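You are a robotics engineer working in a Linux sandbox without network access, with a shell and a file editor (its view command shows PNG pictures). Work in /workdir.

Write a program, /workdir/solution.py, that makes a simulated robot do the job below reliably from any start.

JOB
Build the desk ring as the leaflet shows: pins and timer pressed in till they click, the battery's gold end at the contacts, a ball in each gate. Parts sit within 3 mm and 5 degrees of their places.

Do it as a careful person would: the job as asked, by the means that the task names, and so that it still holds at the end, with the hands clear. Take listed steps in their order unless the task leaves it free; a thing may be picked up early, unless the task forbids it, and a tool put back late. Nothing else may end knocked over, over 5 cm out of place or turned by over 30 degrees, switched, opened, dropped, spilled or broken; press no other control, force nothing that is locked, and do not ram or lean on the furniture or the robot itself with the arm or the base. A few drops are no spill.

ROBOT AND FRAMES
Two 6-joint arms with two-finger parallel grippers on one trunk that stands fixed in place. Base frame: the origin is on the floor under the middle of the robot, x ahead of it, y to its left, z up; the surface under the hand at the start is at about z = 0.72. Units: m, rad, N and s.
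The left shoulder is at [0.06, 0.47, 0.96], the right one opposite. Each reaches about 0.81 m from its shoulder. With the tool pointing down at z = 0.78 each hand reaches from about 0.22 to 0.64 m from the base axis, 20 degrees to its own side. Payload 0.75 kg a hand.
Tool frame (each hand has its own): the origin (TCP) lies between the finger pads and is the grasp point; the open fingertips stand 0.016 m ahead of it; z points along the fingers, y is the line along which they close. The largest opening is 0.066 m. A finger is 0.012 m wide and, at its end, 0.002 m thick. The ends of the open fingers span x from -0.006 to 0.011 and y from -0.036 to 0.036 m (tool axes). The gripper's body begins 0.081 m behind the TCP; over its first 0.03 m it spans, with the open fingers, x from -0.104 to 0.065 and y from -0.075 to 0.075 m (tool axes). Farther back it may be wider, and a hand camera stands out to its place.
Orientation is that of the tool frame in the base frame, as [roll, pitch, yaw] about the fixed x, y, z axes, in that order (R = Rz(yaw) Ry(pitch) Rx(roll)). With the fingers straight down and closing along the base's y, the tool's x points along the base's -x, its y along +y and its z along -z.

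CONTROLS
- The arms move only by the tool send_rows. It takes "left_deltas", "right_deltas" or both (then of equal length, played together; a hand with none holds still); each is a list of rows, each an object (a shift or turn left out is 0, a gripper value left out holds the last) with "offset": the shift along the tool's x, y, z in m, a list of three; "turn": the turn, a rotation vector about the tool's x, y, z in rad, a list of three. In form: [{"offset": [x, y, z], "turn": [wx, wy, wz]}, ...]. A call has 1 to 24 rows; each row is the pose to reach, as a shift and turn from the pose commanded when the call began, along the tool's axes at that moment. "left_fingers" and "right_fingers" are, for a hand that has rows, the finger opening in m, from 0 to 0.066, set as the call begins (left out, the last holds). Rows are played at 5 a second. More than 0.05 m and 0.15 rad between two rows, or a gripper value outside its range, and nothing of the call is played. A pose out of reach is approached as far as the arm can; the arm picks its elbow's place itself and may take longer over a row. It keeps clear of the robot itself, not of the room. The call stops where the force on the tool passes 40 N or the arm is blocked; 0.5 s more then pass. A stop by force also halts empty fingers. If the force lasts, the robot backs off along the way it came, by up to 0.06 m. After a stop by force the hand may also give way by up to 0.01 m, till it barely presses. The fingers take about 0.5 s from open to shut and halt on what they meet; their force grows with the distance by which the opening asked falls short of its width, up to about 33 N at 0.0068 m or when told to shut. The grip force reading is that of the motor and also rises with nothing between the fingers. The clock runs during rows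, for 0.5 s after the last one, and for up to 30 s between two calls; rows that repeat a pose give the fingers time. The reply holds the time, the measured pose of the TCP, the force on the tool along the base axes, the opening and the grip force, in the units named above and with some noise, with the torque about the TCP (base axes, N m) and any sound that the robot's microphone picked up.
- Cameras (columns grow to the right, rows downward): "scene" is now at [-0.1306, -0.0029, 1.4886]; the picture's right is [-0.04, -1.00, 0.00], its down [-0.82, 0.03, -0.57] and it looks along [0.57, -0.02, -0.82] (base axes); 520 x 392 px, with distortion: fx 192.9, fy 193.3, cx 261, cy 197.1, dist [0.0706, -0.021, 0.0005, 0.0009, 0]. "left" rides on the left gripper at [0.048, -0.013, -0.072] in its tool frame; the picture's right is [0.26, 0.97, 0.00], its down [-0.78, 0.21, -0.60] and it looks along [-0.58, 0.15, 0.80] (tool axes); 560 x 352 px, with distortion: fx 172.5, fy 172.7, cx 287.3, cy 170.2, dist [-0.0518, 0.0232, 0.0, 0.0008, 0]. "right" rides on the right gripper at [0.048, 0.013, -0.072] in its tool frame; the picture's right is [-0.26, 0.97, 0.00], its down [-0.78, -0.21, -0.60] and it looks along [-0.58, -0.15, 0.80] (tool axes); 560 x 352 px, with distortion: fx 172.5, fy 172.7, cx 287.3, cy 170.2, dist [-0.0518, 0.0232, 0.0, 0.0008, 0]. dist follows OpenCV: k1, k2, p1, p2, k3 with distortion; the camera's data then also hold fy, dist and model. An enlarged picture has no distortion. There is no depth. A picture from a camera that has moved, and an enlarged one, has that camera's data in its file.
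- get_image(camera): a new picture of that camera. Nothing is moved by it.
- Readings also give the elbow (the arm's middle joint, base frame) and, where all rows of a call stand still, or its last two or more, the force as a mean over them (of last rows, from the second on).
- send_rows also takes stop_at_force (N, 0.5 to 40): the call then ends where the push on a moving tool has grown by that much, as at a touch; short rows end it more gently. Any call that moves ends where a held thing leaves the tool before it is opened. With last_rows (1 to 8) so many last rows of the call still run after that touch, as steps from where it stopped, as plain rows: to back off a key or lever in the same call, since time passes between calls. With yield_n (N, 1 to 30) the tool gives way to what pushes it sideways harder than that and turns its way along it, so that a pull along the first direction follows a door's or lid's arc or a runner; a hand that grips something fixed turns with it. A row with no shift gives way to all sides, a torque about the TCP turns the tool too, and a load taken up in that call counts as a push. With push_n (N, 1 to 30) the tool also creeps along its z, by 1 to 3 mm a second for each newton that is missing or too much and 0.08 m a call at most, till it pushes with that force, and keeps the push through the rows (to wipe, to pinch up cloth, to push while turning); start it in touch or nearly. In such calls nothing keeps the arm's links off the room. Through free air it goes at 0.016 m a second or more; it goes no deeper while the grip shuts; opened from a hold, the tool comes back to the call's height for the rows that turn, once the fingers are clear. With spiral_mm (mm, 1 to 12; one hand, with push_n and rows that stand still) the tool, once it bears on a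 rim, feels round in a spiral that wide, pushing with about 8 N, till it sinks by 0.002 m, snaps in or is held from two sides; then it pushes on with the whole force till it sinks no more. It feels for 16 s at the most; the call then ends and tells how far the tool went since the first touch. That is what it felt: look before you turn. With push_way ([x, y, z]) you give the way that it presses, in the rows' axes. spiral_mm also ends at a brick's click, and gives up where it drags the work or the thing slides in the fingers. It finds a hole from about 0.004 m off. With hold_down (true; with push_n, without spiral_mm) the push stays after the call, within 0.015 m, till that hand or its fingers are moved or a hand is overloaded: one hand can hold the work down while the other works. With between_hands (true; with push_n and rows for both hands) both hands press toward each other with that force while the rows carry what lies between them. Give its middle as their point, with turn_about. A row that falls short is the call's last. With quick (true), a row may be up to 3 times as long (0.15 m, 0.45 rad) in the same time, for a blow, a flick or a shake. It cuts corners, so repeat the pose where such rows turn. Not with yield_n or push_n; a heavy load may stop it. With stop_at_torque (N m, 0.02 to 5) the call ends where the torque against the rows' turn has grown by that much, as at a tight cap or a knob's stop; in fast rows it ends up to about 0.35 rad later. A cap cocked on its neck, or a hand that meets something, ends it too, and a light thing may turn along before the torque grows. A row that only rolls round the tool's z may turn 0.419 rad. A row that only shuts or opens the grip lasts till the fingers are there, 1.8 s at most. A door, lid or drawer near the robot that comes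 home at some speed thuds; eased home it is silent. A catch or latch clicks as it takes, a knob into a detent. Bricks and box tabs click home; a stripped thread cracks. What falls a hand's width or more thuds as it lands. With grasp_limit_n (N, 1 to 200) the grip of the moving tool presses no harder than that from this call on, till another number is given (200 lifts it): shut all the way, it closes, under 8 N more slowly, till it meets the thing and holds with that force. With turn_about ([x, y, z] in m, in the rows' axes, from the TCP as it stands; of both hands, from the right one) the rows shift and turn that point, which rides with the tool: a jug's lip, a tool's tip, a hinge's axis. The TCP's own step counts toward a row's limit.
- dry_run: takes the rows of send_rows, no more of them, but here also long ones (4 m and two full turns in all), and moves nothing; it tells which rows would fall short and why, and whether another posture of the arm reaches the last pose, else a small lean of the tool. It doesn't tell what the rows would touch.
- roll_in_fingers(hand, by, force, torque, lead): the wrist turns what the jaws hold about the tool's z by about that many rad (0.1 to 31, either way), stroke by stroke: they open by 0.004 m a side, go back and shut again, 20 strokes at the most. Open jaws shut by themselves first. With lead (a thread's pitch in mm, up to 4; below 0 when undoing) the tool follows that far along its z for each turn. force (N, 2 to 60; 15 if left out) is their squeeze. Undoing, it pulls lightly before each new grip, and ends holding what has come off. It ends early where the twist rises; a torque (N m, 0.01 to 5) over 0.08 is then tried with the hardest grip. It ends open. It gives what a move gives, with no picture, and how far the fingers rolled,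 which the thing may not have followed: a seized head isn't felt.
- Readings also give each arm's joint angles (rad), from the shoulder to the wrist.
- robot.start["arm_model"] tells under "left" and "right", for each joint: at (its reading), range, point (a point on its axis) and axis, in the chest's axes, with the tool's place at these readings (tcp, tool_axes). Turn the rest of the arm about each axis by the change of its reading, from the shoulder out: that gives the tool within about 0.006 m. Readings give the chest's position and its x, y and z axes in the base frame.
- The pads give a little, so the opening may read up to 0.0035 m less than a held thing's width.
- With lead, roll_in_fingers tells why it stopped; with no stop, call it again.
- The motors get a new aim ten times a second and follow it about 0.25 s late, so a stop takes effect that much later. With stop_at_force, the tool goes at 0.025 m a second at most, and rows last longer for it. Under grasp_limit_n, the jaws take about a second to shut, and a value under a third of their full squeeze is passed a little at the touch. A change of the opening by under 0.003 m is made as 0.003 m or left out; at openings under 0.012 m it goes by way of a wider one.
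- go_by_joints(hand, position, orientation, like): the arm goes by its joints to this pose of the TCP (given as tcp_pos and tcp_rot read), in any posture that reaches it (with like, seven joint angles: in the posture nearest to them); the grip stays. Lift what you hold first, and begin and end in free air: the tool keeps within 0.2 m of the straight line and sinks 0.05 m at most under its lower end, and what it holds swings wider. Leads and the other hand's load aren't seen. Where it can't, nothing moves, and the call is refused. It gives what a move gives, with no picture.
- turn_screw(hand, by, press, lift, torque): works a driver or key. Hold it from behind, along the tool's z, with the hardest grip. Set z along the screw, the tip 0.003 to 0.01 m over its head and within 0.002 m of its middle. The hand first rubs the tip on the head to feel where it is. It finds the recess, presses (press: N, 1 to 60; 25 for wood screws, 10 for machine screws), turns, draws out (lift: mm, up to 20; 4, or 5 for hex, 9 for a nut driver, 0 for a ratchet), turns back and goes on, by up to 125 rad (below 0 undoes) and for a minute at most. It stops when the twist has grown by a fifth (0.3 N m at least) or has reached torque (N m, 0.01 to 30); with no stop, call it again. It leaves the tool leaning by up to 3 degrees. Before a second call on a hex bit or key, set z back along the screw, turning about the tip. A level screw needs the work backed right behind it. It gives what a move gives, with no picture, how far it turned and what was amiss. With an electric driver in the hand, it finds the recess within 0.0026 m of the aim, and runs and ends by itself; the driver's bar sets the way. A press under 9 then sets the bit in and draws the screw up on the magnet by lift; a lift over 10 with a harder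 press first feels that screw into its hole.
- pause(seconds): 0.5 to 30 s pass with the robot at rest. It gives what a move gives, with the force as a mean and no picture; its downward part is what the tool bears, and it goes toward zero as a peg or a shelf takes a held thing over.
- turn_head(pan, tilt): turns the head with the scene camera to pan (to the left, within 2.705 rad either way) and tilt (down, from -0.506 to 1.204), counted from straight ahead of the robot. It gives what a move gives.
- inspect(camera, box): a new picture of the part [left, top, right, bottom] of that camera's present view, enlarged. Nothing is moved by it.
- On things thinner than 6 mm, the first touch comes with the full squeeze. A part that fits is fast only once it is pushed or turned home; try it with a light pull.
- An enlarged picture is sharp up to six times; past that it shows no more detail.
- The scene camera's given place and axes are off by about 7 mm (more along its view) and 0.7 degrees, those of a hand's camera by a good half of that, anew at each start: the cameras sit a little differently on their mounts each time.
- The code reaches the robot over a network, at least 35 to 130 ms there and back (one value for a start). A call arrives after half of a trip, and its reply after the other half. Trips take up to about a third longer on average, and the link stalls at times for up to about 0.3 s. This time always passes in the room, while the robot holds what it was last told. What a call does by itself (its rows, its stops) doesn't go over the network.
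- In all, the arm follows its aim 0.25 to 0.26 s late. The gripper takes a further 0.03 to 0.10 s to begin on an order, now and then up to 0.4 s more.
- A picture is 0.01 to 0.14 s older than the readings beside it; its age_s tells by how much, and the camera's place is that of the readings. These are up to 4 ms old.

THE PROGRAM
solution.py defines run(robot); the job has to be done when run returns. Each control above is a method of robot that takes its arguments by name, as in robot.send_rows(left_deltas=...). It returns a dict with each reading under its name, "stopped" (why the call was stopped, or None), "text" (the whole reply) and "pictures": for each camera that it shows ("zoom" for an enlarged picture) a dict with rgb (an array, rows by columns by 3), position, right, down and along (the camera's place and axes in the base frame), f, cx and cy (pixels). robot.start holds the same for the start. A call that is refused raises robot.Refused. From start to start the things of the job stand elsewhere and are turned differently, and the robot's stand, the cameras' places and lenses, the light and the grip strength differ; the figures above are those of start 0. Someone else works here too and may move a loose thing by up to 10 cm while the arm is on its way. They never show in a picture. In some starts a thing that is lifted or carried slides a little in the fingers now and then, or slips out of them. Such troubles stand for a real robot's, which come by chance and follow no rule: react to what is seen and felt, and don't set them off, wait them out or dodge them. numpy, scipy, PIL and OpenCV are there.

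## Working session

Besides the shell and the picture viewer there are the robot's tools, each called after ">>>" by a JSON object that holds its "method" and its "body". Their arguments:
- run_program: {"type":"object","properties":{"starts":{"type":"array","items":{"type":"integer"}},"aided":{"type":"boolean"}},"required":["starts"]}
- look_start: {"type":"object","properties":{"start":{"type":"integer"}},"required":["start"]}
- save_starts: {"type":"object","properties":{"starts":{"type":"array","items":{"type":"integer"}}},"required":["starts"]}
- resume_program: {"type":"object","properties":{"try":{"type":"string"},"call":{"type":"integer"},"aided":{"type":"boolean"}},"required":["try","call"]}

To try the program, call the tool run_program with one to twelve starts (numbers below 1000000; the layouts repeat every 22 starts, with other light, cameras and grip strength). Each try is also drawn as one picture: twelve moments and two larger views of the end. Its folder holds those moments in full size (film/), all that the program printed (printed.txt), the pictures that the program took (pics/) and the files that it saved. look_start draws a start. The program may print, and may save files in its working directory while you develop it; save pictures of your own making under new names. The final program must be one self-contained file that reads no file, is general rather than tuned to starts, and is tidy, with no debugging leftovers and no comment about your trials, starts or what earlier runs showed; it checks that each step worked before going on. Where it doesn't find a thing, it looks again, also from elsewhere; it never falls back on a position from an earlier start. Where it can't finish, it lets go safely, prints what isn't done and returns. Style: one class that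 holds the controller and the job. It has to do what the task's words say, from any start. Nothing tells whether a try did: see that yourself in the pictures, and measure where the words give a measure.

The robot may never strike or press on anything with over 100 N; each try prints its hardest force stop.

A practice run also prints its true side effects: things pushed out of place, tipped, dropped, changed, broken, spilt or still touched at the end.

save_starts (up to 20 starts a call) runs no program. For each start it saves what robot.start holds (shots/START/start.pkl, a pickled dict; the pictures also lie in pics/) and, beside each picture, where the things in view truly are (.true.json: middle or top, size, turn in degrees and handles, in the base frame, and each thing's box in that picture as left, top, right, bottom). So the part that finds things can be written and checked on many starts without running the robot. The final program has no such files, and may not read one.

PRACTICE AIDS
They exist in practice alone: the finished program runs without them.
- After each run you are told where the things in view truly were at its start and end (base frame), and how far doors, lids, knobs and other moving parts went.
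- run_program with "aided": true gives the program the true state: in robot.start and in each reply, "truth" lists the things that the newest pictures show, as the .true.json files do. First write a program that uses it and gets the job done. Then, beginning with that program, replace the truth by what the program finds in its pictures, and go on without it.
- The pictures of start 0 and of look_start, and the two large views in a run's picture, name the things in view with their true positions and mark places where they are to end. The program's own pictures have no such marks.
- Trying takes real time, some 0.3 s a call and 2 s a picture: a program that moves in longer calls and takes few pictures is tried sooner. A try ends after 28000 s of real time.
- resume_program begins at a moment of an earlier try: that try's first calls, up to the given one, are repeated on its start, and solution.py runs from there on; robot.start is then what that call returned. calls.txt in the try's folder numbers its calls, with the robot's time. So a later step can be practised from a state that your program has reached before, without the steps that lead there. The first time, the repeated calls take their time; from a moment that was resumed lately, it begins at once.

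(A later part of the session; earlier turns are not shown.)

```bash
cd /workdir; cat src/h_control.py
```

```text
HOVER = 0.06
MOST_STEPS, MOST_TROUBLES = 150, 9
PRESSED = 'pin', 'timer'
SEAT_PLAY = {'pin': (4.5 * MM, 0.25), 'battery': (3 * MM, 4 * DEG), 'ball': (2.5 * MM, np.inf)}
CALIBRATION_VIEWS = ((-0.1, 0.12, 0.16, 0.8, 0.15), (-0.02, 0.16, 0.13, 1.7, 0.3), (-0.12, 0.03, 0.13, -0.1, 0.2),
                     (-0.08, 0.1, 0.14, 3.2, -0.25), (-0.06, 0.08, 0.12, 1.0, 0.3), (-0.1, 0.1, 0.13, 0.3, 0.1))


class DeskRing:
    """The controller of both arms and the job."""

    def __init__(self, robot):
        self.robot, self.reply, self.clicked = robot, robot.start, False
        self.arms = [Record(name=name, sign=sign, shoulder=np.array([0.06, -0.47 * sign, 0.96]), error=np.zeros(9),
                            aim=None, in_step=False, camera=None, calibrated=False, parked=False, holding=None,
                            hold=None, sure=True, mishaps=[])
                     for name, sign in (('right', 1), ('left', -1))]
        *fixtures, self.kinds = make_kit()
        self.board, self.tray, self.leaflet = (Record(kind=kind, pose=None, seat=None) for kind in fixtures)
        self.parts, self.assembly, self.troubles = [], self.board.kind.shape, 0
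        self.head_error = self.edge = self.table = self.last = None

    # ------------------------------------------------------------ the robot

    def call(self, control, **arguments):
        try:
            reply = getattr(self.robot, control)(**arguments)
        except self.robot.Refused as refusal:
            raise RuntimeError(f'{control} was refused: {refusal}') from refusal
        self.reply = {**self.reply, **reply}
        self.clicked |= 'snap' in reply['text'] or 'click' in reply['text']
        return reply

    def read_tool(self, arm):
        turned = Rotation.from_euler('xyz', self.reply[arm.name + '_tcp_rot']).as_matrix()
        return frame(turned, self.reply[arm.name + '_tcp_pos'])

    def joints(self, arm):
        return joints_at(arm, self.read_tool(arm))

    def grip(self, arm):
        return grip_at(arm, self.joints(arm))

    def opening(self, arm):
        return self.reply[arm.name + '_gripper_width']

    def swing(self, arm, joints):
        """Go by the joints; after that the arm's aim is known again."""
        tool = tool_at(arm, joints)
        self.call('go_by_joints', hand=arm.name, position=tool[:3, 3].tolist(),
                  orientation=Rotation.from_matrix(tool[:3, :3]).as_euler('xyz').tolist(),
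                  like=np.insert(joints, 2, 0).tolist())
        arm.aim, arm.in_step = joints, True

    def send(self, arm, aims, fingers=None, **options):
        """Play joint aims as rows, with more rows between those that are far apart."""
        queue = []
        for before, aim in zip([arm.aim] + aims, aims):
            tools = tool_at(arm, np.linspace(before, aim, 7))
            steps = np.linalg.norm([difference(*pair).reshape(2, 3) for pair in zip(tools, tools[1:])], axis=2).max(0)
            count = int(max(*6 * steps / (0.045, 0.14), np.abs(aim - before).max() / 0.14)) + 1
            queue += list(np.linspace(before, aim, count + 1)[1:])
        while queue:
            batch, queue = queue[:24], queue[24:]
            rows = inverse(tool_at(arm, arm.aim)) @ tool_at(arm, np.array(batch))
            order = {arm.name + '_deltas': [{'offset': row[:3, 3].tolist(), 'turn': turn_of(row).tolist()} for row in rows]}
            if fingers is not None:
                order[arm.name + '_fingers'], fingers = float(np.clip(fingers, 0, 0.066)), None
            stopped = self.call('send_rows', **order, **options)['stopped']
            arm.aim, arm.parked = batch[-1], False
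            if stopped or options:
                arm.aim, arm.in_step = self.joints(arm) - friction_lag(self.joints(arm), 0), False
            if options and not stopped:
                self.swing(arm, arm.aim)
            if stopped and not options:
                raise RuntimeError(f'the {arm.name} arm was stopped: {stopped}')

    def follow(self, arm, path, push=None, fingers=None):
        """Take the joints along a path, aiming past their friction; push is a force to end with."""
        path = np.array([self.joints(arm), *path])
        ways = np.clip(np.gradient(path, axis=0) * len(path) / 0.002, -1, 1)
        aims = [joints - friction_lag(joints, way) for joints, way in zip(path, ways)]
        if push is not None:
            extra = pushing(arm, path[-1], push)
            pushed = path[-1] + extra - friction_lag(path[-1], np.clip(extra / 0.002, -1, 1))
            aims += [(aims[-1] + pushed) / 2, pushed]
        self.send(arm, aims + aims[-1:], fingers)

    def line(self, arm, *goals, step=0.02, **options):
        """Move the grip straight from pose to pose, by steps of this length."""
        path = []
        for start, goal in zip((self.grip(arm), *goals), goals):
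            way = difference(goal, start)
            count = int(max(np.linalg.norm(way[:3]) / step, np.linalg.norm(way[3:]) / 0.1)) + 1
            path += [joints_for(arm, displaced(start, way * k / count)) for k in range(1, count + 1)]
        self.follow(arm, path, **options)

    def set_fingers(self, arm, opening):
        joints = self.joints(arm)
        self.send(arm, [joints - friction_lag(joints, 0)] * 4, opening)

    def travel(self, arm, goal, fingers=None):
        """Go to a grip pose by the joints, with the shoulder raised enough to pass over everything."""
        for other in self.arms:
            if other is not arm:
                self.park(other)
        if self.grip(arm)[2, 3] < TABLE + 0.07:
            self.line(arm, drawn_back(self.grip(arm), HOVER))
        start, end = self.joints(arm), joints_for(arm, goal)
        body = [HAND_BODY, *fingers_at(np.array([0.02, 0.066]))]
        if arm.holding:
            body.append(apply(inverse(arm.hold), arm.holding.kind.footing))
        heights, shares = self.ground()[12], np.linspace(0, 1, 41)
        for lift in (0, 0.06, 0.12, 0.2, 0.3, 0.45, 0.7):
            path = start + np.outer(shares, end - start)
            path[:, 1] -= np.interp(shares, (0, 0.2, 0.8, 1), (0, lift, lift, 0))
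            room = headroom(heights, grip_at(arm, path), np.vstack(body))
            if (room > np.interp(shares, (0, 0.2, 0.8, 1), (room[0], 0.03, 0.03, room[-1])).clip(None, 0.03) - 0.008).all():
                break
        self.follow(arm, path[[8, 32, 40]], fingers=fingers)
        if np.abs(self.joints(arm) - end).max() > 0.025 or not arm.in_step:
            self.swing(arm, end - friction_lag(end, 0))

    def park(self, arm):
        """Take a hand out of the other's way and out of the head's view."""
        if not arm.parked:
            goal = pointing((0.3, -0.6 * arm.sign, 1.03), 0)
            arm.parked = True
            if self.table is None:
                self.swing(arm, joints_for(arm, goal))
            else:
                self.travel(arm, goal)
            arm.parked = True

    # ------------------------------------------------------------ cameras

    def look(self, arm, around=None, radius=0.0):
        """A picture from a hand, enlarged round a point if one is given."""
        if around is None:
            picture = self.call('get_image', camera=arm.name)['pictures'][arm.name]
        else:
            wide = make_view(self.robot.start['pictures'][arm.name], self.grip(arm) @ arm.camera)
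            at = pixels_of(wide, around + radius * np.r_[np.eye(3), -np.eye(3)])
            half = min(max((np.ptp(at, axis=0) / wide.size).max() / 2, 1 / 9), 0.5) * wide.size
            middle = np.clip((at.min(0) + at.max(0)) / 2, half, wide.size - half)
            part = [int(v) for v in np.r_[middle - half, middle + half]]
            picture = self.call('inspect', camera=arm.name, box=part)['pictures']['zoom']
        grip = self.grip(arm)
        fingers = make_shape(finger_pair(self.opening(arm) / MM, 1), 100)
        return make_view(picture, grip @ arm.camera, [(fingers, grip)])

    def calibrate_camera(self, arm):
        """Find where the camera sits on the hand from the outline of the open fingers."""
        picture = self.call('get_image', camera=arm.name)['pictures'][arm.name]
        told = inverse(self.read_tool(arm) @ PAD_OFFSET) @ told_pose(picture)
        tips = make_shape(finger_pair(self.opening(arm) / MM, root=-34), 0.7)
        keep = tips.points[:, 2] > -0.03
        tips = Record(**{**vars(tips), 'points': tips.points[keep], 'tangents': tips.tangents[keep],
                         'sharp': tips.sharp[keep] & False, 'normals': [n[keep] for n in tips.normals]})
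        arm.camera = told
        views = [make_view(picture, told), self.look(arm, apply(self.grip(arm), (0, 0, 0.005)), 0.045)]
        views[1].pose, views[1].hiding = told, []
        start = search(views[0], tips, [np.eye(4)], lattice(0.013, 0.011, 0.014, step=MM))[0]
        found = fit(views, tips, start, [0.005] * 3 + [0.4 * DEG] * 3, (6, 4, 3, 3, 2, 2, 1.5, 1, 1, 1))
        arm.camera = inverse(found.pose) @ told
        return found.quality > 0.85

    def calibrate_arm(self, arm):
        """Find how far the joints are off their readings, by looking at the board from several postures."""
        shape, sightings, arm.error = self.assembly, [], np.zeros(9)
        middle, camera_known = shift(shape.middle), self.calibrate_camera(arm)

        def misfit(error):
            misses = [root @ difference(grip_at(arm, joints, error) @ seen @ middle, self.board.pose @ middle) / 3
                      for joints, seen, root in sightings]
            return np.r_[np.ravel(misses), error / (0.025, 0.004, 0.004, 0.04, 0.03, 0.06, 0.012, 0.012, 0.003)]

        for ahead, aside, height, bearing, lean in CALIBRATION_VIEWS:
            goal = pointing(self.board.pose[:3, 3] + (ahead, -arm.sign * aside, height), arm.sign * bearing, lean)
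            while leeway(joints_for(arm, goal)) < 0:
                goal = shift(0.02 * (arm.shoulder - goal[:3, 3]) * (1, 1, 0)) @ goal
            self.travel(arm, goal)
            camera_known = camera_known or self.calibrate_camera(arm)
            view, = behind([self.look(arm)], self.things(self.board, self.leaflet))
            reach = 0.012 if sightings else 0.04
            starts = search(view, shape, self.board.pose @ about('z', np.arange(-3, 4) * 2 * DEG), lattice(reach, reach, 0, step=3 * MM))
            found = max((fit([view], shape, start, [0.02] * 3 + [0.08] * 3, (8, 6, 4, 4, 3, 2, 1.5, 1, 1))
                         for start in starts[:2]), key=lambda found: found.quality)
            if camera_known and found.quality > 0.55:
                root = np.linalg.cholesky(found.knowledge).T
                sightings.append((self.joints(arm), inverse(self.grip(arm)) @ found.pose, root))
                arm.error = least_squares(misfit, arm.error, x_scale=0.01, loss='soft_l1').x
            if len(sightings) >= 4 and np.abs(misfit(arm.error)).mean() < 2 and np.abs(arm.error[6:]).max() < 0.02:
                arm.calibrated = True
                return
        raise RuntimeError(f'the {arm.name} hand does not see the board well')
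```

```bash
cd /workdir; sed -n 1,260p src/i_job.py
```

```text
    # ------------------------------------------------------------ what stands where

    def things(self, *without):
        return [thing for thing in (self.board, self.tray, self.leaflet, *self.parts)
                if thing.pose is not None and not any(thing is other for other in without)]

    def ground(self, *without):
        return ground_of(self.table, self.things(*without))

    def loose(self, kind):
        return [part for part in self.parts if part.kind is kind and part.seat is None]

    def open_seats(self, kind):
        taken = [part.seat for part in self.parts if part.kind is kind]
        return [number for number in range(len(kind.seats)) if number not in taken]

    def missing(self, kind):
        return len(self.open_seats(kind)) - len(self.loose(kind))

    def fixture_under(self, pose):
        for fixture in (self.board, self.tray):
            if (np.abs(apply(inverse(fixture.pose), pose[:3, 3])[:2]) < fixture.kind.shape.corners[:, :2].max(0)).all():
                return fixture
        return None

    def set_fixture(self, fixture, pose):
        """Note where the board or the tray stands now; what is on it goes along."""
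        pose = levelled(pose, fixture.pose[2, 3])
        for part in self.things(self.board, self.tray, self.leaflet):
            if self.fixture_under(part.pose) is fixture:
                part.pose = pose @ inverse(fixture.pose) @ part.pose
        fixture.pose = pose

    def update_assembly(self):
        """The board and the parts that are home on it, as one shape."""
        solids = list(self.board.kind.solids)
        for part in self.parts:
            if part.home:
                seat = part.kind.seats[part.seat]
                solids += [moved(solid, frame(seat[:3, :3], seat[:3, 3] / MM)) for solid in part.kind.solids]
        self.assembly = make_shape(solids, 2.5)

    def mosaic(self, camera, pose):
        """An overhead view of the table, from enlarged pictures of a camera."""
        wide = make_view(self.robot.start['pictures'][camera], pose)
        points = lattice(0.37, 0.68, 0, step=0.02) + (0.58, 0, TABLE)
        at = pixels_of(wide, points[in_picture(wide, points)])
        size = wide.size * max(wide.focal[0] * SURVEY_SCALE / (pose[2, 3] - TABLE) / 1.3, 1 / 6)
        views = []
        for cell in np.unique((at - at.min(0)) // (0.93 * size), axis=0):
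            corner = np.clip(at.min(0) + (0.93 * cell - 0.035) * size, 0, wide.size - size)
            picture = self.call('inspect', camera=camera, box=[round(v) for v in np.r_[corner, corner + size]])['pictures']['zoom']
            views.append(make_view(picture, pose))
        return overhead(views, np.array([0.2, -0.68]), np.array([0.95, 0.68]))

    def survey(self):
        """Look the table over with the head's camera: keep what is still there, and find the rest."""
        for arm in self.arms:
            self.park(arm)
            if arm.holding and self.opening(arm) < 0.006:
                self.parts, arm.holding = [part for part in self.parts if part is not arm.holding], None
        self.call('turn_head', pan=0.0, tilt=0.8)
        pose = told_pose(self.call('get_image', camera='scene')['pictures']['scene'])
        view = self.mosaic('scene', pose if self.head_error is None else self.head_error @ pose)
        if self.head_error is None:
            self.get_bearings(view)
        for fixture, shape in ((self.board, self.assembly), (self.tray, self.tray.kind.shape)):
            kind = Record(**{**vars(fixture.kind), 'shape': shape})
            if not still_there(view, kind, fixture.pose, 0.8):
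                pose = find_fixture(view, kind, on_table(view, self.edge))
                if pose is not None:
                    self.set_fixture(fixture, pose)
        self.parts = [part for part in self.parts if part.pose is None
                      or still_there(*behind([view], self.things(part)), part.kind, part.pose, 0.55 if part.home else 0.85)]
        self.find_missing(view)
        self.update_assembly()

    def get_bearings(self, view):
        """Find the fixtures and the table's edge; the level board tells how the head's camera is off."""
        pose = find_fixture(view, self.board.kind, view.shown, rise=0.015, lean=0.012)
        if pose is None:
            raise RuntimeError('the board is not in sight')
        pose = fit([view], self.board.kind.shape, pose, (0.01, 0.01, 0.012, 0.012, 0.012, 0.1), (2, 1.5, 1, 1)).pose
        self.board.pose = levelled(pose, BOARD_TOP)
        error = self.board.pose @ inverse(pose)
        view.pose = error @ view.pose
        self.edge = near_edge(view, self.board.pose)
        self.tray.pose = find_fixture(view, self.tray.kind, on_table(view, self.edge))
        if self.tray.pose is None:
            raise RuntimeError('the tray is not in sight')
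        self.leaflet.pose = find_leaflet(view, self.leaflet.kind, self.board.pose)
        self.head_error, self.table = error, table_map(self.edge, *self.board.pose[1, 3] + np.array([-0.2, 0.2]))

    def find_missing(self, view):
        """Look in an overhead view for the parts whose places aren't known, the plainest kinds first."""
        free = on_table(view, self.edge)
        for thing in self.things():
            shape = thing.kind.shape
            bare = (shape.colours == thing.kind.colour) & (thing is self.board or thing is self.tray)
            free &= ~cover(view, apply(thing.pose, shape.triangles[~bare]), 6 if thing is self.leaflet else 2)
        heights = ground_of(np.full(MAP_SIZE, TABLE, np.float32), [self.board, self.tray])[0]
        for kind in sorted(self.kinds, key=lambda kind: PLAINEST_FIRST.index(kind.colour)):
            for found in find_parts(view, kind, self.missing(kind), self.things(), free, heights) if self.missing(kind) else ():
                self.parts.append(Record(kind=kind, pose=found.pose, seat=None, home=False, examined=False))
                free &= ~cover(view, apply(found.pose, kind.shape.triangles))
        for thing in self.things():
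            aside = thing.pose[1, 3] + np.array([-0.03, 0.03])
            self.table = np.maximum(self.table, table_map(self.edge, *np.sort(np.r_[aside, self.board.pose[1, 3]])[::2]))

    def scan(self, arm):
        """Look for missing parts from another side, with a hand's camera."""
        self.travel(arm, pointing((0.42, -0.22 * arm.sign, 0.98), 0.3 * arm.sign, 0.5), fingers=0.066)
        view = self.mosaic(arm.name, self.grip(arm) @ arm.camera)
        view.shown &= ~cover(view, apply(self.grip(arm), make_shape(finger_pair(66, 2), 100).triangles))
        self.find_missing(view)

    # ------------------------------------------------------------ close looks

    def measure_fixture(self, fixture, views):
        """Fit the board or the tray in close views; gives its pose as this hand sees it."""
        shape = self.assembly if fixture is self.board else fixture.kind.shape
        views = behind(views, [thing for thing in self.things(fixture) if thing.seat is None or not thing.home])
        found = refind(views[::-1], shape, fixture.pose, 0.012, 0.08, 0.005)
        if found.quality < 0.4:
            raise RuntimeError(f'the {fixture.kind.name} is not where it was')
        self.set_fixture(fixture, found.pose)
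        return found.pose

    def measure_part(self, arm, part, reach=0.012):
        """Fit a part that lies under the hand; gives the views."""
        shape = part.kind.shape
        views = [self.look(arm, apply(part.pose, shape.middle), shape.radius + reach), self.look(arm)]
        found = refind(behind(views[:1], self.things(part)), shape, part.pose, reach, 0.25, 0.05)
        if found.quality < 0.4 or found.count < 25:
            self.parts = [other for other in self.parts if other is not part]
            raise RuntimeError(f'a {part.kind.name} is not where it was')
        part.pose = label_up(views[0], found.pose) if part.kind.name == 'battery' else found.pose
        return views

    def measure_neighbours(self, part, views):
        for thing in self.things(part, self.board, self.leaflet):
            near = np.linalg.norm(apply(thing.pose, thing.kind.footing) - part.pose[:3, 3], axis=1).min()
            if thing.seat is None and near < part.kind.shape.radius + 0.04:
                found = refind(behind(views[::-1], self.things(thing)), thing.kind.shape, thing.pose, 0.008, 0.1)
                if found.quality > 0.55 and found.count > 40:
                    thing.pose = displaced(thing.pose, difference(found.pose, thing.pose) * (1, 1, 0, 0, 0, 1))

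    def measure_hold(self, arm, around):
        """Fit the part in the fingers, in views that also show what lies round a point; gives the views."""
        part, grip = arm.holding, self.grip(arm)
        middle = apply(grip @ inverse(arm.hold), part.kind.shape.middle)
        radius = part.kind.shape.radius + 0.008 + 0.3 * np.linalg.norm(around - middle)
        views = [self.look(arm, 0.7 * middle + 0.3 * around, radius), self.look(arm)]
        found = refind(views[:1], part.kind.shape, grip @ inverse(arm.hold), 0.008, 0.4, axes=grip[:3, (2, 0, 1)])
        arm.sure = found.quality > 0.45
        if arm.sure:
            arm.hold = inverse(found.pose) @ grip
        return behind(views, [Record(kind=part.kind, pose=grip @ inverse(arm.hold))])

    # ------------------------------------------------------------ taking and putting

    def approach(self, arm, *goals, **options):
        """Come down along a line on which nothing should be met. Empty fingers that end beside it come down anew."""
        start, allowance = self.grip(arm), np.eye(4)
        for last in (arm.holding, False, True):
            self.line(arm, *(allowance @ goal for goal in goals), **options)
            miss = (goals[-1] - self.grip(arm))[:3, 3]
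            if np.linalg.norm(miss) > 0.008 or miss[2] < -0.0045:
                raise RuntimeError(f'something is in the way of the {arm.name} hand')
            if last or np.linalg.norm(miss[:2]) < 2.4 * MM:
                return
            self.line(arm, start)
            allowance = shift(0.6 * miss) @ allowance

    def reach_for(self, arm, grip, opening):
        self.approach(arm, drawn_back(grip, 0.035), drawn_back(grip, 0.004), grip, step=0.01, fingers=opening)

    def close_on(self, arm, width, opening):
        self.set_fingers(arm, 0)
        if abs(self.opening(arm) - width) > 0.005:
            self.let_go(arm, opening)
            raise RuntimeError('the fingers did not close on what they were to take')

    def let_go(self, arm, opening):
        arm.holding = None
        self.set_fingers(arm, opening)
        self.line(arm, drawn_back(self.grip(arm), 0.01), drawn_back(self.grip(arm), HOVER))

    def take(self, leg):
        """Take a part as planned. False if, seen from close by, it can't be taken that way."""
        arm, part = leg.arm, leg.part
        self.travel(arm, drawn_back(part.pose @ leg.turn @ leg.hold, HOVER), fingers=min(leg.opening + 0.02, 0.066))
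        self.measure_neighbours(part, self.measure_part(arm, part))
        grip = part.pose @ leg.turn @ leg.hold
        (cost,), (opening,) = rate_grips(arm, grip[None], leg.width[None], self.ground(part))
        if cost > leg.cost + 3:
            return False
        self.reach_for(arm, grip, opening)
        self.close_on(arm, leg.width, opening)
        arm.holding, arm.hold, arm.sure, part.pose = part, leg.hold, True, None
        self.line(arm, shift(0, 0, 0.02) @ grip, shift(0, 0, HOVER) @ grip)
        return True

    def rate_turns(self, arm, pose, ground):
        """For each turn in which the held part can be put to a pose: the cost, and how wide the fingers may open."""
        turns = arm.holding.kind.turns
        return rate_grips(arm, pose @ turns @ arm.hold, np.full(len(turns), self.opening(arm) + MM), ground)

    def best_turn(self, arm, pose):
        costs, openings = self.rate_turns(arm, pose, self.ground())
        if costs.min() == np.inf:
            raise RuntimeError(f'the {arm.holding.kind.name} is held in a way that does not suit its place')
        return arm.holding.kind.turns[costs.argmin()], openings[costs.argmin()]

    def put(self, arm, pose):
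        """Put the held part down at a pose, which may be a seat or a hole in the tray."""
        part, kind, fixture = arm.holding, arm.holding.kind, self.fixture_under(pose)
        seat = self.seat_at(kind, shift(0, 0, -kind.release) @ pose)
        way, opening = self.best_turn(arm, pose)
        self.travel(arm, shift(0, 0, HOVER) @ pose @ way @ arm.hold)
        if self.opening(arm) < 0.006:
            raise RuntimeError(f'the {kind.name} has slipped out')
        views = self.measure_hold(arm, pose[:3, 3])
        goal, self.clicked = pose, False
        if fixture:
            place = inverse(fixture.pose) @ pose
            goal, pose = self.measure_fixture(fixture, views) @ place, fixture.pose @ place
        if seat is not None and not arm.sure:
            raise RuntimeError(f'the {kind.name} is not held as it was taken')
        if seat is None and not (kind.name == 'pin' and pose[2, 2] > 0.9):
            self.line(arm, shift(0, 0, 0.012) @ goal @ way @ arm.hold, goal @ way @ arm.hold, step=0.01, push=-1.5 * UP)
        else:
            self.insert(arm, goal @ shift(0, 0, -kind.release * (seat is not None)), way)
        self.let_go(arm, opening)
        down = seat is not None and (self.clicked or kind.name not in PRESSED)
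        part.pose = self.board.pose @ kind.seats[seat] if down else pose
        self.check_put(arm, part)

    def insert(self, arm, seat, way):
        """Lead the held part into a seat; if it comes to bear on the rim, feel for the way in."""
        kind = arm.holding.kind
        *entry, goal = [seat @ shift(point) @ way @ arm.hold for point in (*kind.entry, kind.release * UP)]
        force = 12 if kind.name == 'timer' else 5
        self.approach(arm, *entry, step=0.01)
        self.line(arm, goal, step=0.003, push=None if kind.release else -force * UP)
        short = (self.grip(arm) - goal)[2, 3]
        if short > (3 if kind.release else 2) * MM and kind.name != 'ball' and not self.clicked:
            self.send(arm, [arm.aim] * 2, push_n=force + 5, spiral_mm=4, push_way=(-self.grip(arm)[2, :3]).tolist())

    def seat_at(self, kind, pose, above=0.0):
        """The open seat on which a part in this pose sits, or over which it stands by no more than this."""
        for number in self.open_seats(kind):
            off = inverse(self.board.pose @ kind.seats[number]) @ pose
            middle = apply(off, kind.shape.middle) - kind.shape.middle
            middle[2] -= np.clip(middle[2], 0, above)
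            angle = np.arccos(((np.einsum('ij,kij->k', off[:3, :3], kind.turns[:, :3, :3]).max() - 1) / 2).clip(-1, 1))
            if (np.array([np.linalg.norm(middle), angle]) < SEAT_PLAY.get(kind.name, (2 * MM, 3.5 * DEG))).all():
                return number
        return None
```

```bash
cd /workdir; sed -n 260,490p src/i_job.py
```

```text
        return None

    def check_put(self, arm, part):
        """See where a part has come to lie, and whether that is a seat."""
        views, part.examined = self.measure_part(arm, part, 0.01), True
        if self.fixture_under(part.pose) is self.board:
            seen = part.pose
            board = self.measure_fixture(self.board, views)
            part.pose = self.board.pose @ inverse(board) @ seen
            part.seat = self.seat_at(part.kind, part.pose, 0.01 * (part.kind.name in PRESSED))
            if part.seat is not None and (self.clicked or part.kind.name not in PRESSED):
                self.mark_home(part)

    def mark_home(self, part):
        part.home, part.pose = True, self.board.pose @ part.kind.seats[part.seat]
        self.update_assembly()

    def carry(self, parts, goals):
        """Carry one of these parts one leg on the way to one of the goals."""
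        kind, under_way = parts[0].kind, [part for part in parts if part is self.last or self.fixture_under(part.pose) is self.board]
        parts = under_way or parts
        ground = self.ground(*under_way)
        leg = next_leg(self.arms, parts, [self.ground(part) for part in parts], goals,
                       lambda: self.stops(parts, ground), ground)
        if leg is None:
            raise RuntimeError(f'no hand can get a {kind.name} to its place')
        if self.take(leg):
            self.last = leg.part
            self.put(leg.arm, leg.to)

    def stops(self, parts, ground):
        """Where such parts can be set down on their way."""
        kind = parts[0].kind
        if kind.name != 'pin':
            upright = all(part.pose[2, 2] > 0.7 for part in parts)
            return resting_places(self.arms, kind, kind.rests[:1] if upright else kind.rests, ground)
        holes = [self.tray.pose @ shift(x * MM, y * MM, 2.7 * MM) for x, y in TRAY_PINS]
        return ([hole for hole in holes if ground[0][cells(hole[:3, 3])] < TRAY_TOP + 5 * MM] + self.goals(kind)
                + resting_places(self.arms, kind, kind.rests[1:2], ground))

    def goals(self, kind):
        return [shift(0, 0, kind.release) @ self.board.pose @ kind.seats[number] for number in self.open_seats(kind)]

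    def hand_over(self, part, height):
        """The handiest arm and pose for shut fingertips at this height over the top of a part."""
        top = np.r_[apply(part.pose, part.kind.shape.middle)[:2], apply(part.pose, part.kind.shape.corners)[:, 2].max()]
        tips = np.array([pointing(top + height * UP, bearing, lean) @ shift(0, 0, -0.0155)
                         for bearing in np.arange(24) * np.pi / 12 for lean in np.arange(-4, 7) * 0.12])
        ground = self.ground(part)
        costs = np.array([rate_grips(arm, shift(0, 0, -0.004) @ tips, np.full(len(tips), -0.005), ground)[0] for arm in self.arms])
        if costs.min() == np.inf:
            raise RuntimeError(f'no hand can get over the {part.kind.name}')
        number, best = np.unravel_index(costs.argmin(), costs.shape)
        return self.arms[number], tips[best]

    def examine(self, part):
        """Take a close look at a part that may be in a seat."""
        arm, pose = self.hand_over(part, 0.045)
        self.travel(arm, pose, fingers=0.06)
        self.clicked = False
        self.check_put(arm, part)

    def press(self, part):
        """Push a pin or the timer home with shut fingers, till it clicks or is all the way down."""
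        arm, tip = self.hand_over(part, 0)
        held = inverse(part.pose) @ tip
        self.travel(arm, shift(0, 0, 0.04) @ tip, fingers=0.04)
        before = apply(part.pose, part.kind.shape.middle)
        self.measure_part(arm, part, 0.008)
        tip = shift(apply(part.pose, part.kind.shape.middle) - before) @ tip
        self.approach(arm, shift(0, 0, 0.02) @ tip, shift(0, 0, 0.006) @ tip, step=0.005, fingers=0)
        self.clicked = False
        for force in (10, 18, 26):
            if not self.clicked:
                self.line(arm, tip, push=-force * UP)
        short = (self.grip(arm) - self.board.pose @ part.kind.seats[part.seat] @ held)[2, 3]
        self.line(arm, shift(0, 0, 0.045) @ tip)
        if not self.clicked and abs(short) > 2.5 * MM:
            raise RuntimeError(f'the {part.kind.name} did not click')
        self.mark_home(part)

    # ------------------------------------------------------------ the board

    def in_the_way(self, goal):
        """The things that the board would meet, or that lie on it, as it slides to a pose."""
        way = difference(goal, self.board.pose)
        passed = [inverse(displaced(self.board.pose, way * share)) for share in (0.25, 0.5, 0.75, 1)]
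        return [thing for thing in self.things(self.board) if thing.seat is None
                and min(np.abs(apply(back @ thing.pose, thing.kind.footing)[:, :2]).max(1).min() for back in passed) < 0.128]

    def clear_away(self, part, board_pose):
        """Put a part down somewhere else than on the board, or between it and another pose of it."""
        boards = [Record(kind=self.board.kind, pose=shift(0, 0, 4 * MM) @ pose) for pose in (self.board.pose, board_pose)]
        ground = ground_of(self.table, self.things(part) + boards)
        rests = sorted(part.kind.rests, key=lambda rest: -rest[2, :3] @ part.pose[2, :3])[:1]
        self.carry([part], resting_places(self.arms, part.kind, rests, ground))

    def slide_board(self, ahead):
        """One step toward having the board square to the table, with its middle this far ahead."""
        square = np.round(heading(self.board.pose) / (np.pi / 2)) * np.pi / 2
        goals = [shift(ahead, self.board.pose[1, 3] + aside, BOARD_TOP) @ about('z', yaw)
                 for aside in (0, -0.015, 0.015, -0.03, 0.03) for yaw in (square, heading(self.board.pose))]
        goal = min(goals, key=lambda goal: sum(9 if thing.kind.grips is None else 1 for thing in self.in_the_way(goal)))
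        for thing in self.in_the_way(goal):
            if thing.kind.grips is not None:
                return self.clear_away(thing, goal)
        here = grip_table(self.arms, self.board.kind, [self.board.pose], self.ground())
        there = grip_table(self.arms, self.board.kind, [goal], ground_of(self.table, []))
        costs = (here.costs + there.costs)[0]
        if costs.min() == np.inf:
            raise RuntimeError('no hand can move the board')
        a, g = np.unravel_index(costs.argmin(), costs.shape)
        arm, hold, opening = self.arms[a], self.board.kind.grips.poses[g], here.openings[0, a, g]
        self.travel(arm, shift(0, 0, HOVER) @ self.board.pose @ hold, fingers=0.066)
        self.reach_for(arm, self.measure_fixture(self.board, [self.look(arm)]) @ hold, opening)
        self.measure_fixture(self.board, [self.look(arm)])
        self.close_on(arm, self.board.kind.grips.widths[g], opening)
        hold = inverse(self.board.pose) @ self.grip(arm)
        self.line(arm, goal @ hold, step=0.008, push=3.5 * unit((goal - self.board.pose)[:3, 3]))
        self.set_fixture(self.board, self.grip(arm) @ inverse(hold))
        self.let_go(arm, opening)
        self.measure_fixture(self.board, [self.look(arm)])

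    # ------------------------------------------------------------ the job

    def advance(self, kind):
        """Do the next thing that this step of the leaflet needs."""
        for arm in self.arms:
            if arm.holding:
                return self.dispose(arm, kind)
        ahead = self.board.pose[0, 3]
        near = np.clip(0.41, self.edge + 0.08, self.edge + 0.122)
        aboard = [part for part in self.parts if part.seat is None and self.fixture_under(part.pose) is self.board]
        unsure = [part for part in aboard if not part.examined]
        strays = [part for part in aboard if part.kind is not kind]
        unpressed = sorted((part for part in self.parts if part.seat is not None and not part.home), key=lambda part: -part.pose[0, 3])
        if unsure:
            self.examine(unsure[0])
        elif not any(part.seat is not None for part in self.parts) and ahead > near + 0.015:
            self.slide_board(near)
        elif strays:
            self.clear_away(strays[0], self.board.pose)
        elif self.open_seats(kind) and not self.loose(kind):
            self.look_for(kind)
        elif self.open_seats(kind) and (kind.name != 'timer' or ahead > self.edge + 0.11):
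            self.carry(self.loose(kind), self.goals(kind))
        elif unpressed and unpressed[0].pose[0, 3] > self.edge + 0.008:
            self.press(unpressed[0])
        else:
            self.slide_board(self.edge + 0.122)

    def look_for(self, kind):
        for arm in self.arms:
            if not self.loose(kind):
                self.scan(arm)
        if not self.loose(kind):
            raise RuntimeError(f'a {kind.name} is nowhere to be seen')

    def undone(self):
        return [kind for kind in self.kinds if sum(part.kind is kind and part.home for part in self.parts) < len(kind.seats)]

    def dispose(self, arm, kind):
        """Go on with a part that is still in a hand: to its seat if it is held well for that, else to a free place."""
        part, ground = arm.holding, self.ground()
        goals = self.goals(kind) if part.kind is kind and arm.sure and self.troubles % 3 else []
        for poses in (goals, resting_places(self.arms, part.kind, part.kind.rests[:1 + (part.kind.name == 'pin')][-1:], ground)):
            costs = [self.rate_turns(arm, pose, ground)[0].min() for pose in poses]
            if min(costs, default=np.inf) < np.inf:
                return self.put(arm, poses[np.argmin(costs)])
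        raise RuntimeError(f'there is no place to put the {part.kind.name} down')

    def progress(self):
        return sum(part.home + (part.seat is not None) for part in self.parts)

    def build(self):
        """Work through the leaflet. After a trouble, and at the end, look the table over and go on from what is there."""
        look_again, best = self.table is None, 0
        for _ in range(MOST_STEPS):
            try:
                if look_again:
                    self.survey()
                    look_again = False
                for arm in self.arms:
                    if not arm.calibrated and not any(other.holding for other in self.arms):
                        self.calibrate_arm(arm)
                if not self.undone():
                    return
                self.advance(self.undone()[0])
                look_again = not self.undone()
            except RuntimeError as trouble:
                self.note(trouble)
                look_again = True
            if self.progress() > best:
                best, self.troubles = self.progress(), 0
                for arm in self.arms:
                    arm.mishaps = []
            if self.troubles > MOST_TROUBLES:
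                return

    def note(self, trouble):
        """Shun the hand pose in which a trouble came; if troubles keep coming, distrust the arm's calibration."""
        print(f'Looking again: {trouble}.')
        self.troubles += 1
        for arm in self.arms:
            if not arm.parked:
                arm.mishaps.append(self.grip(arm))
                arm.calibrated &= bool(arm.holding) or self.troubles % 4 > 0

    def lower(self, arm):
        """Set what a hand holds straight down on what is below it."""
        grip = self.grip(arm)
        room = headroom(self.ground()[2], (grip @ inverse(arm.hold))[None], arm.holding.kind.footing)[0]
        self.line(arm, shift(0, 0, -room) @ grip)
        self.let_go(arm, self.opening(arm) + 0.012)

    def finish(self):
        """Leave the hands empty and clear, and tell what isn't done."""
        for arm in self.arms:
            for empty_hand in (lambda: self.dispose(arm, None), lambda: self.lower(arm)):
                with suppress(RuntimeError):
                    if arm.holding:
                        empty_hand()
            with suppress(RuntimeError):
                self.park(arm)
        names = ', '.join(kind.name for kind in self.undone())
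        print(f'Not done: {names}.' if names else 'The desk ring is built.')
```

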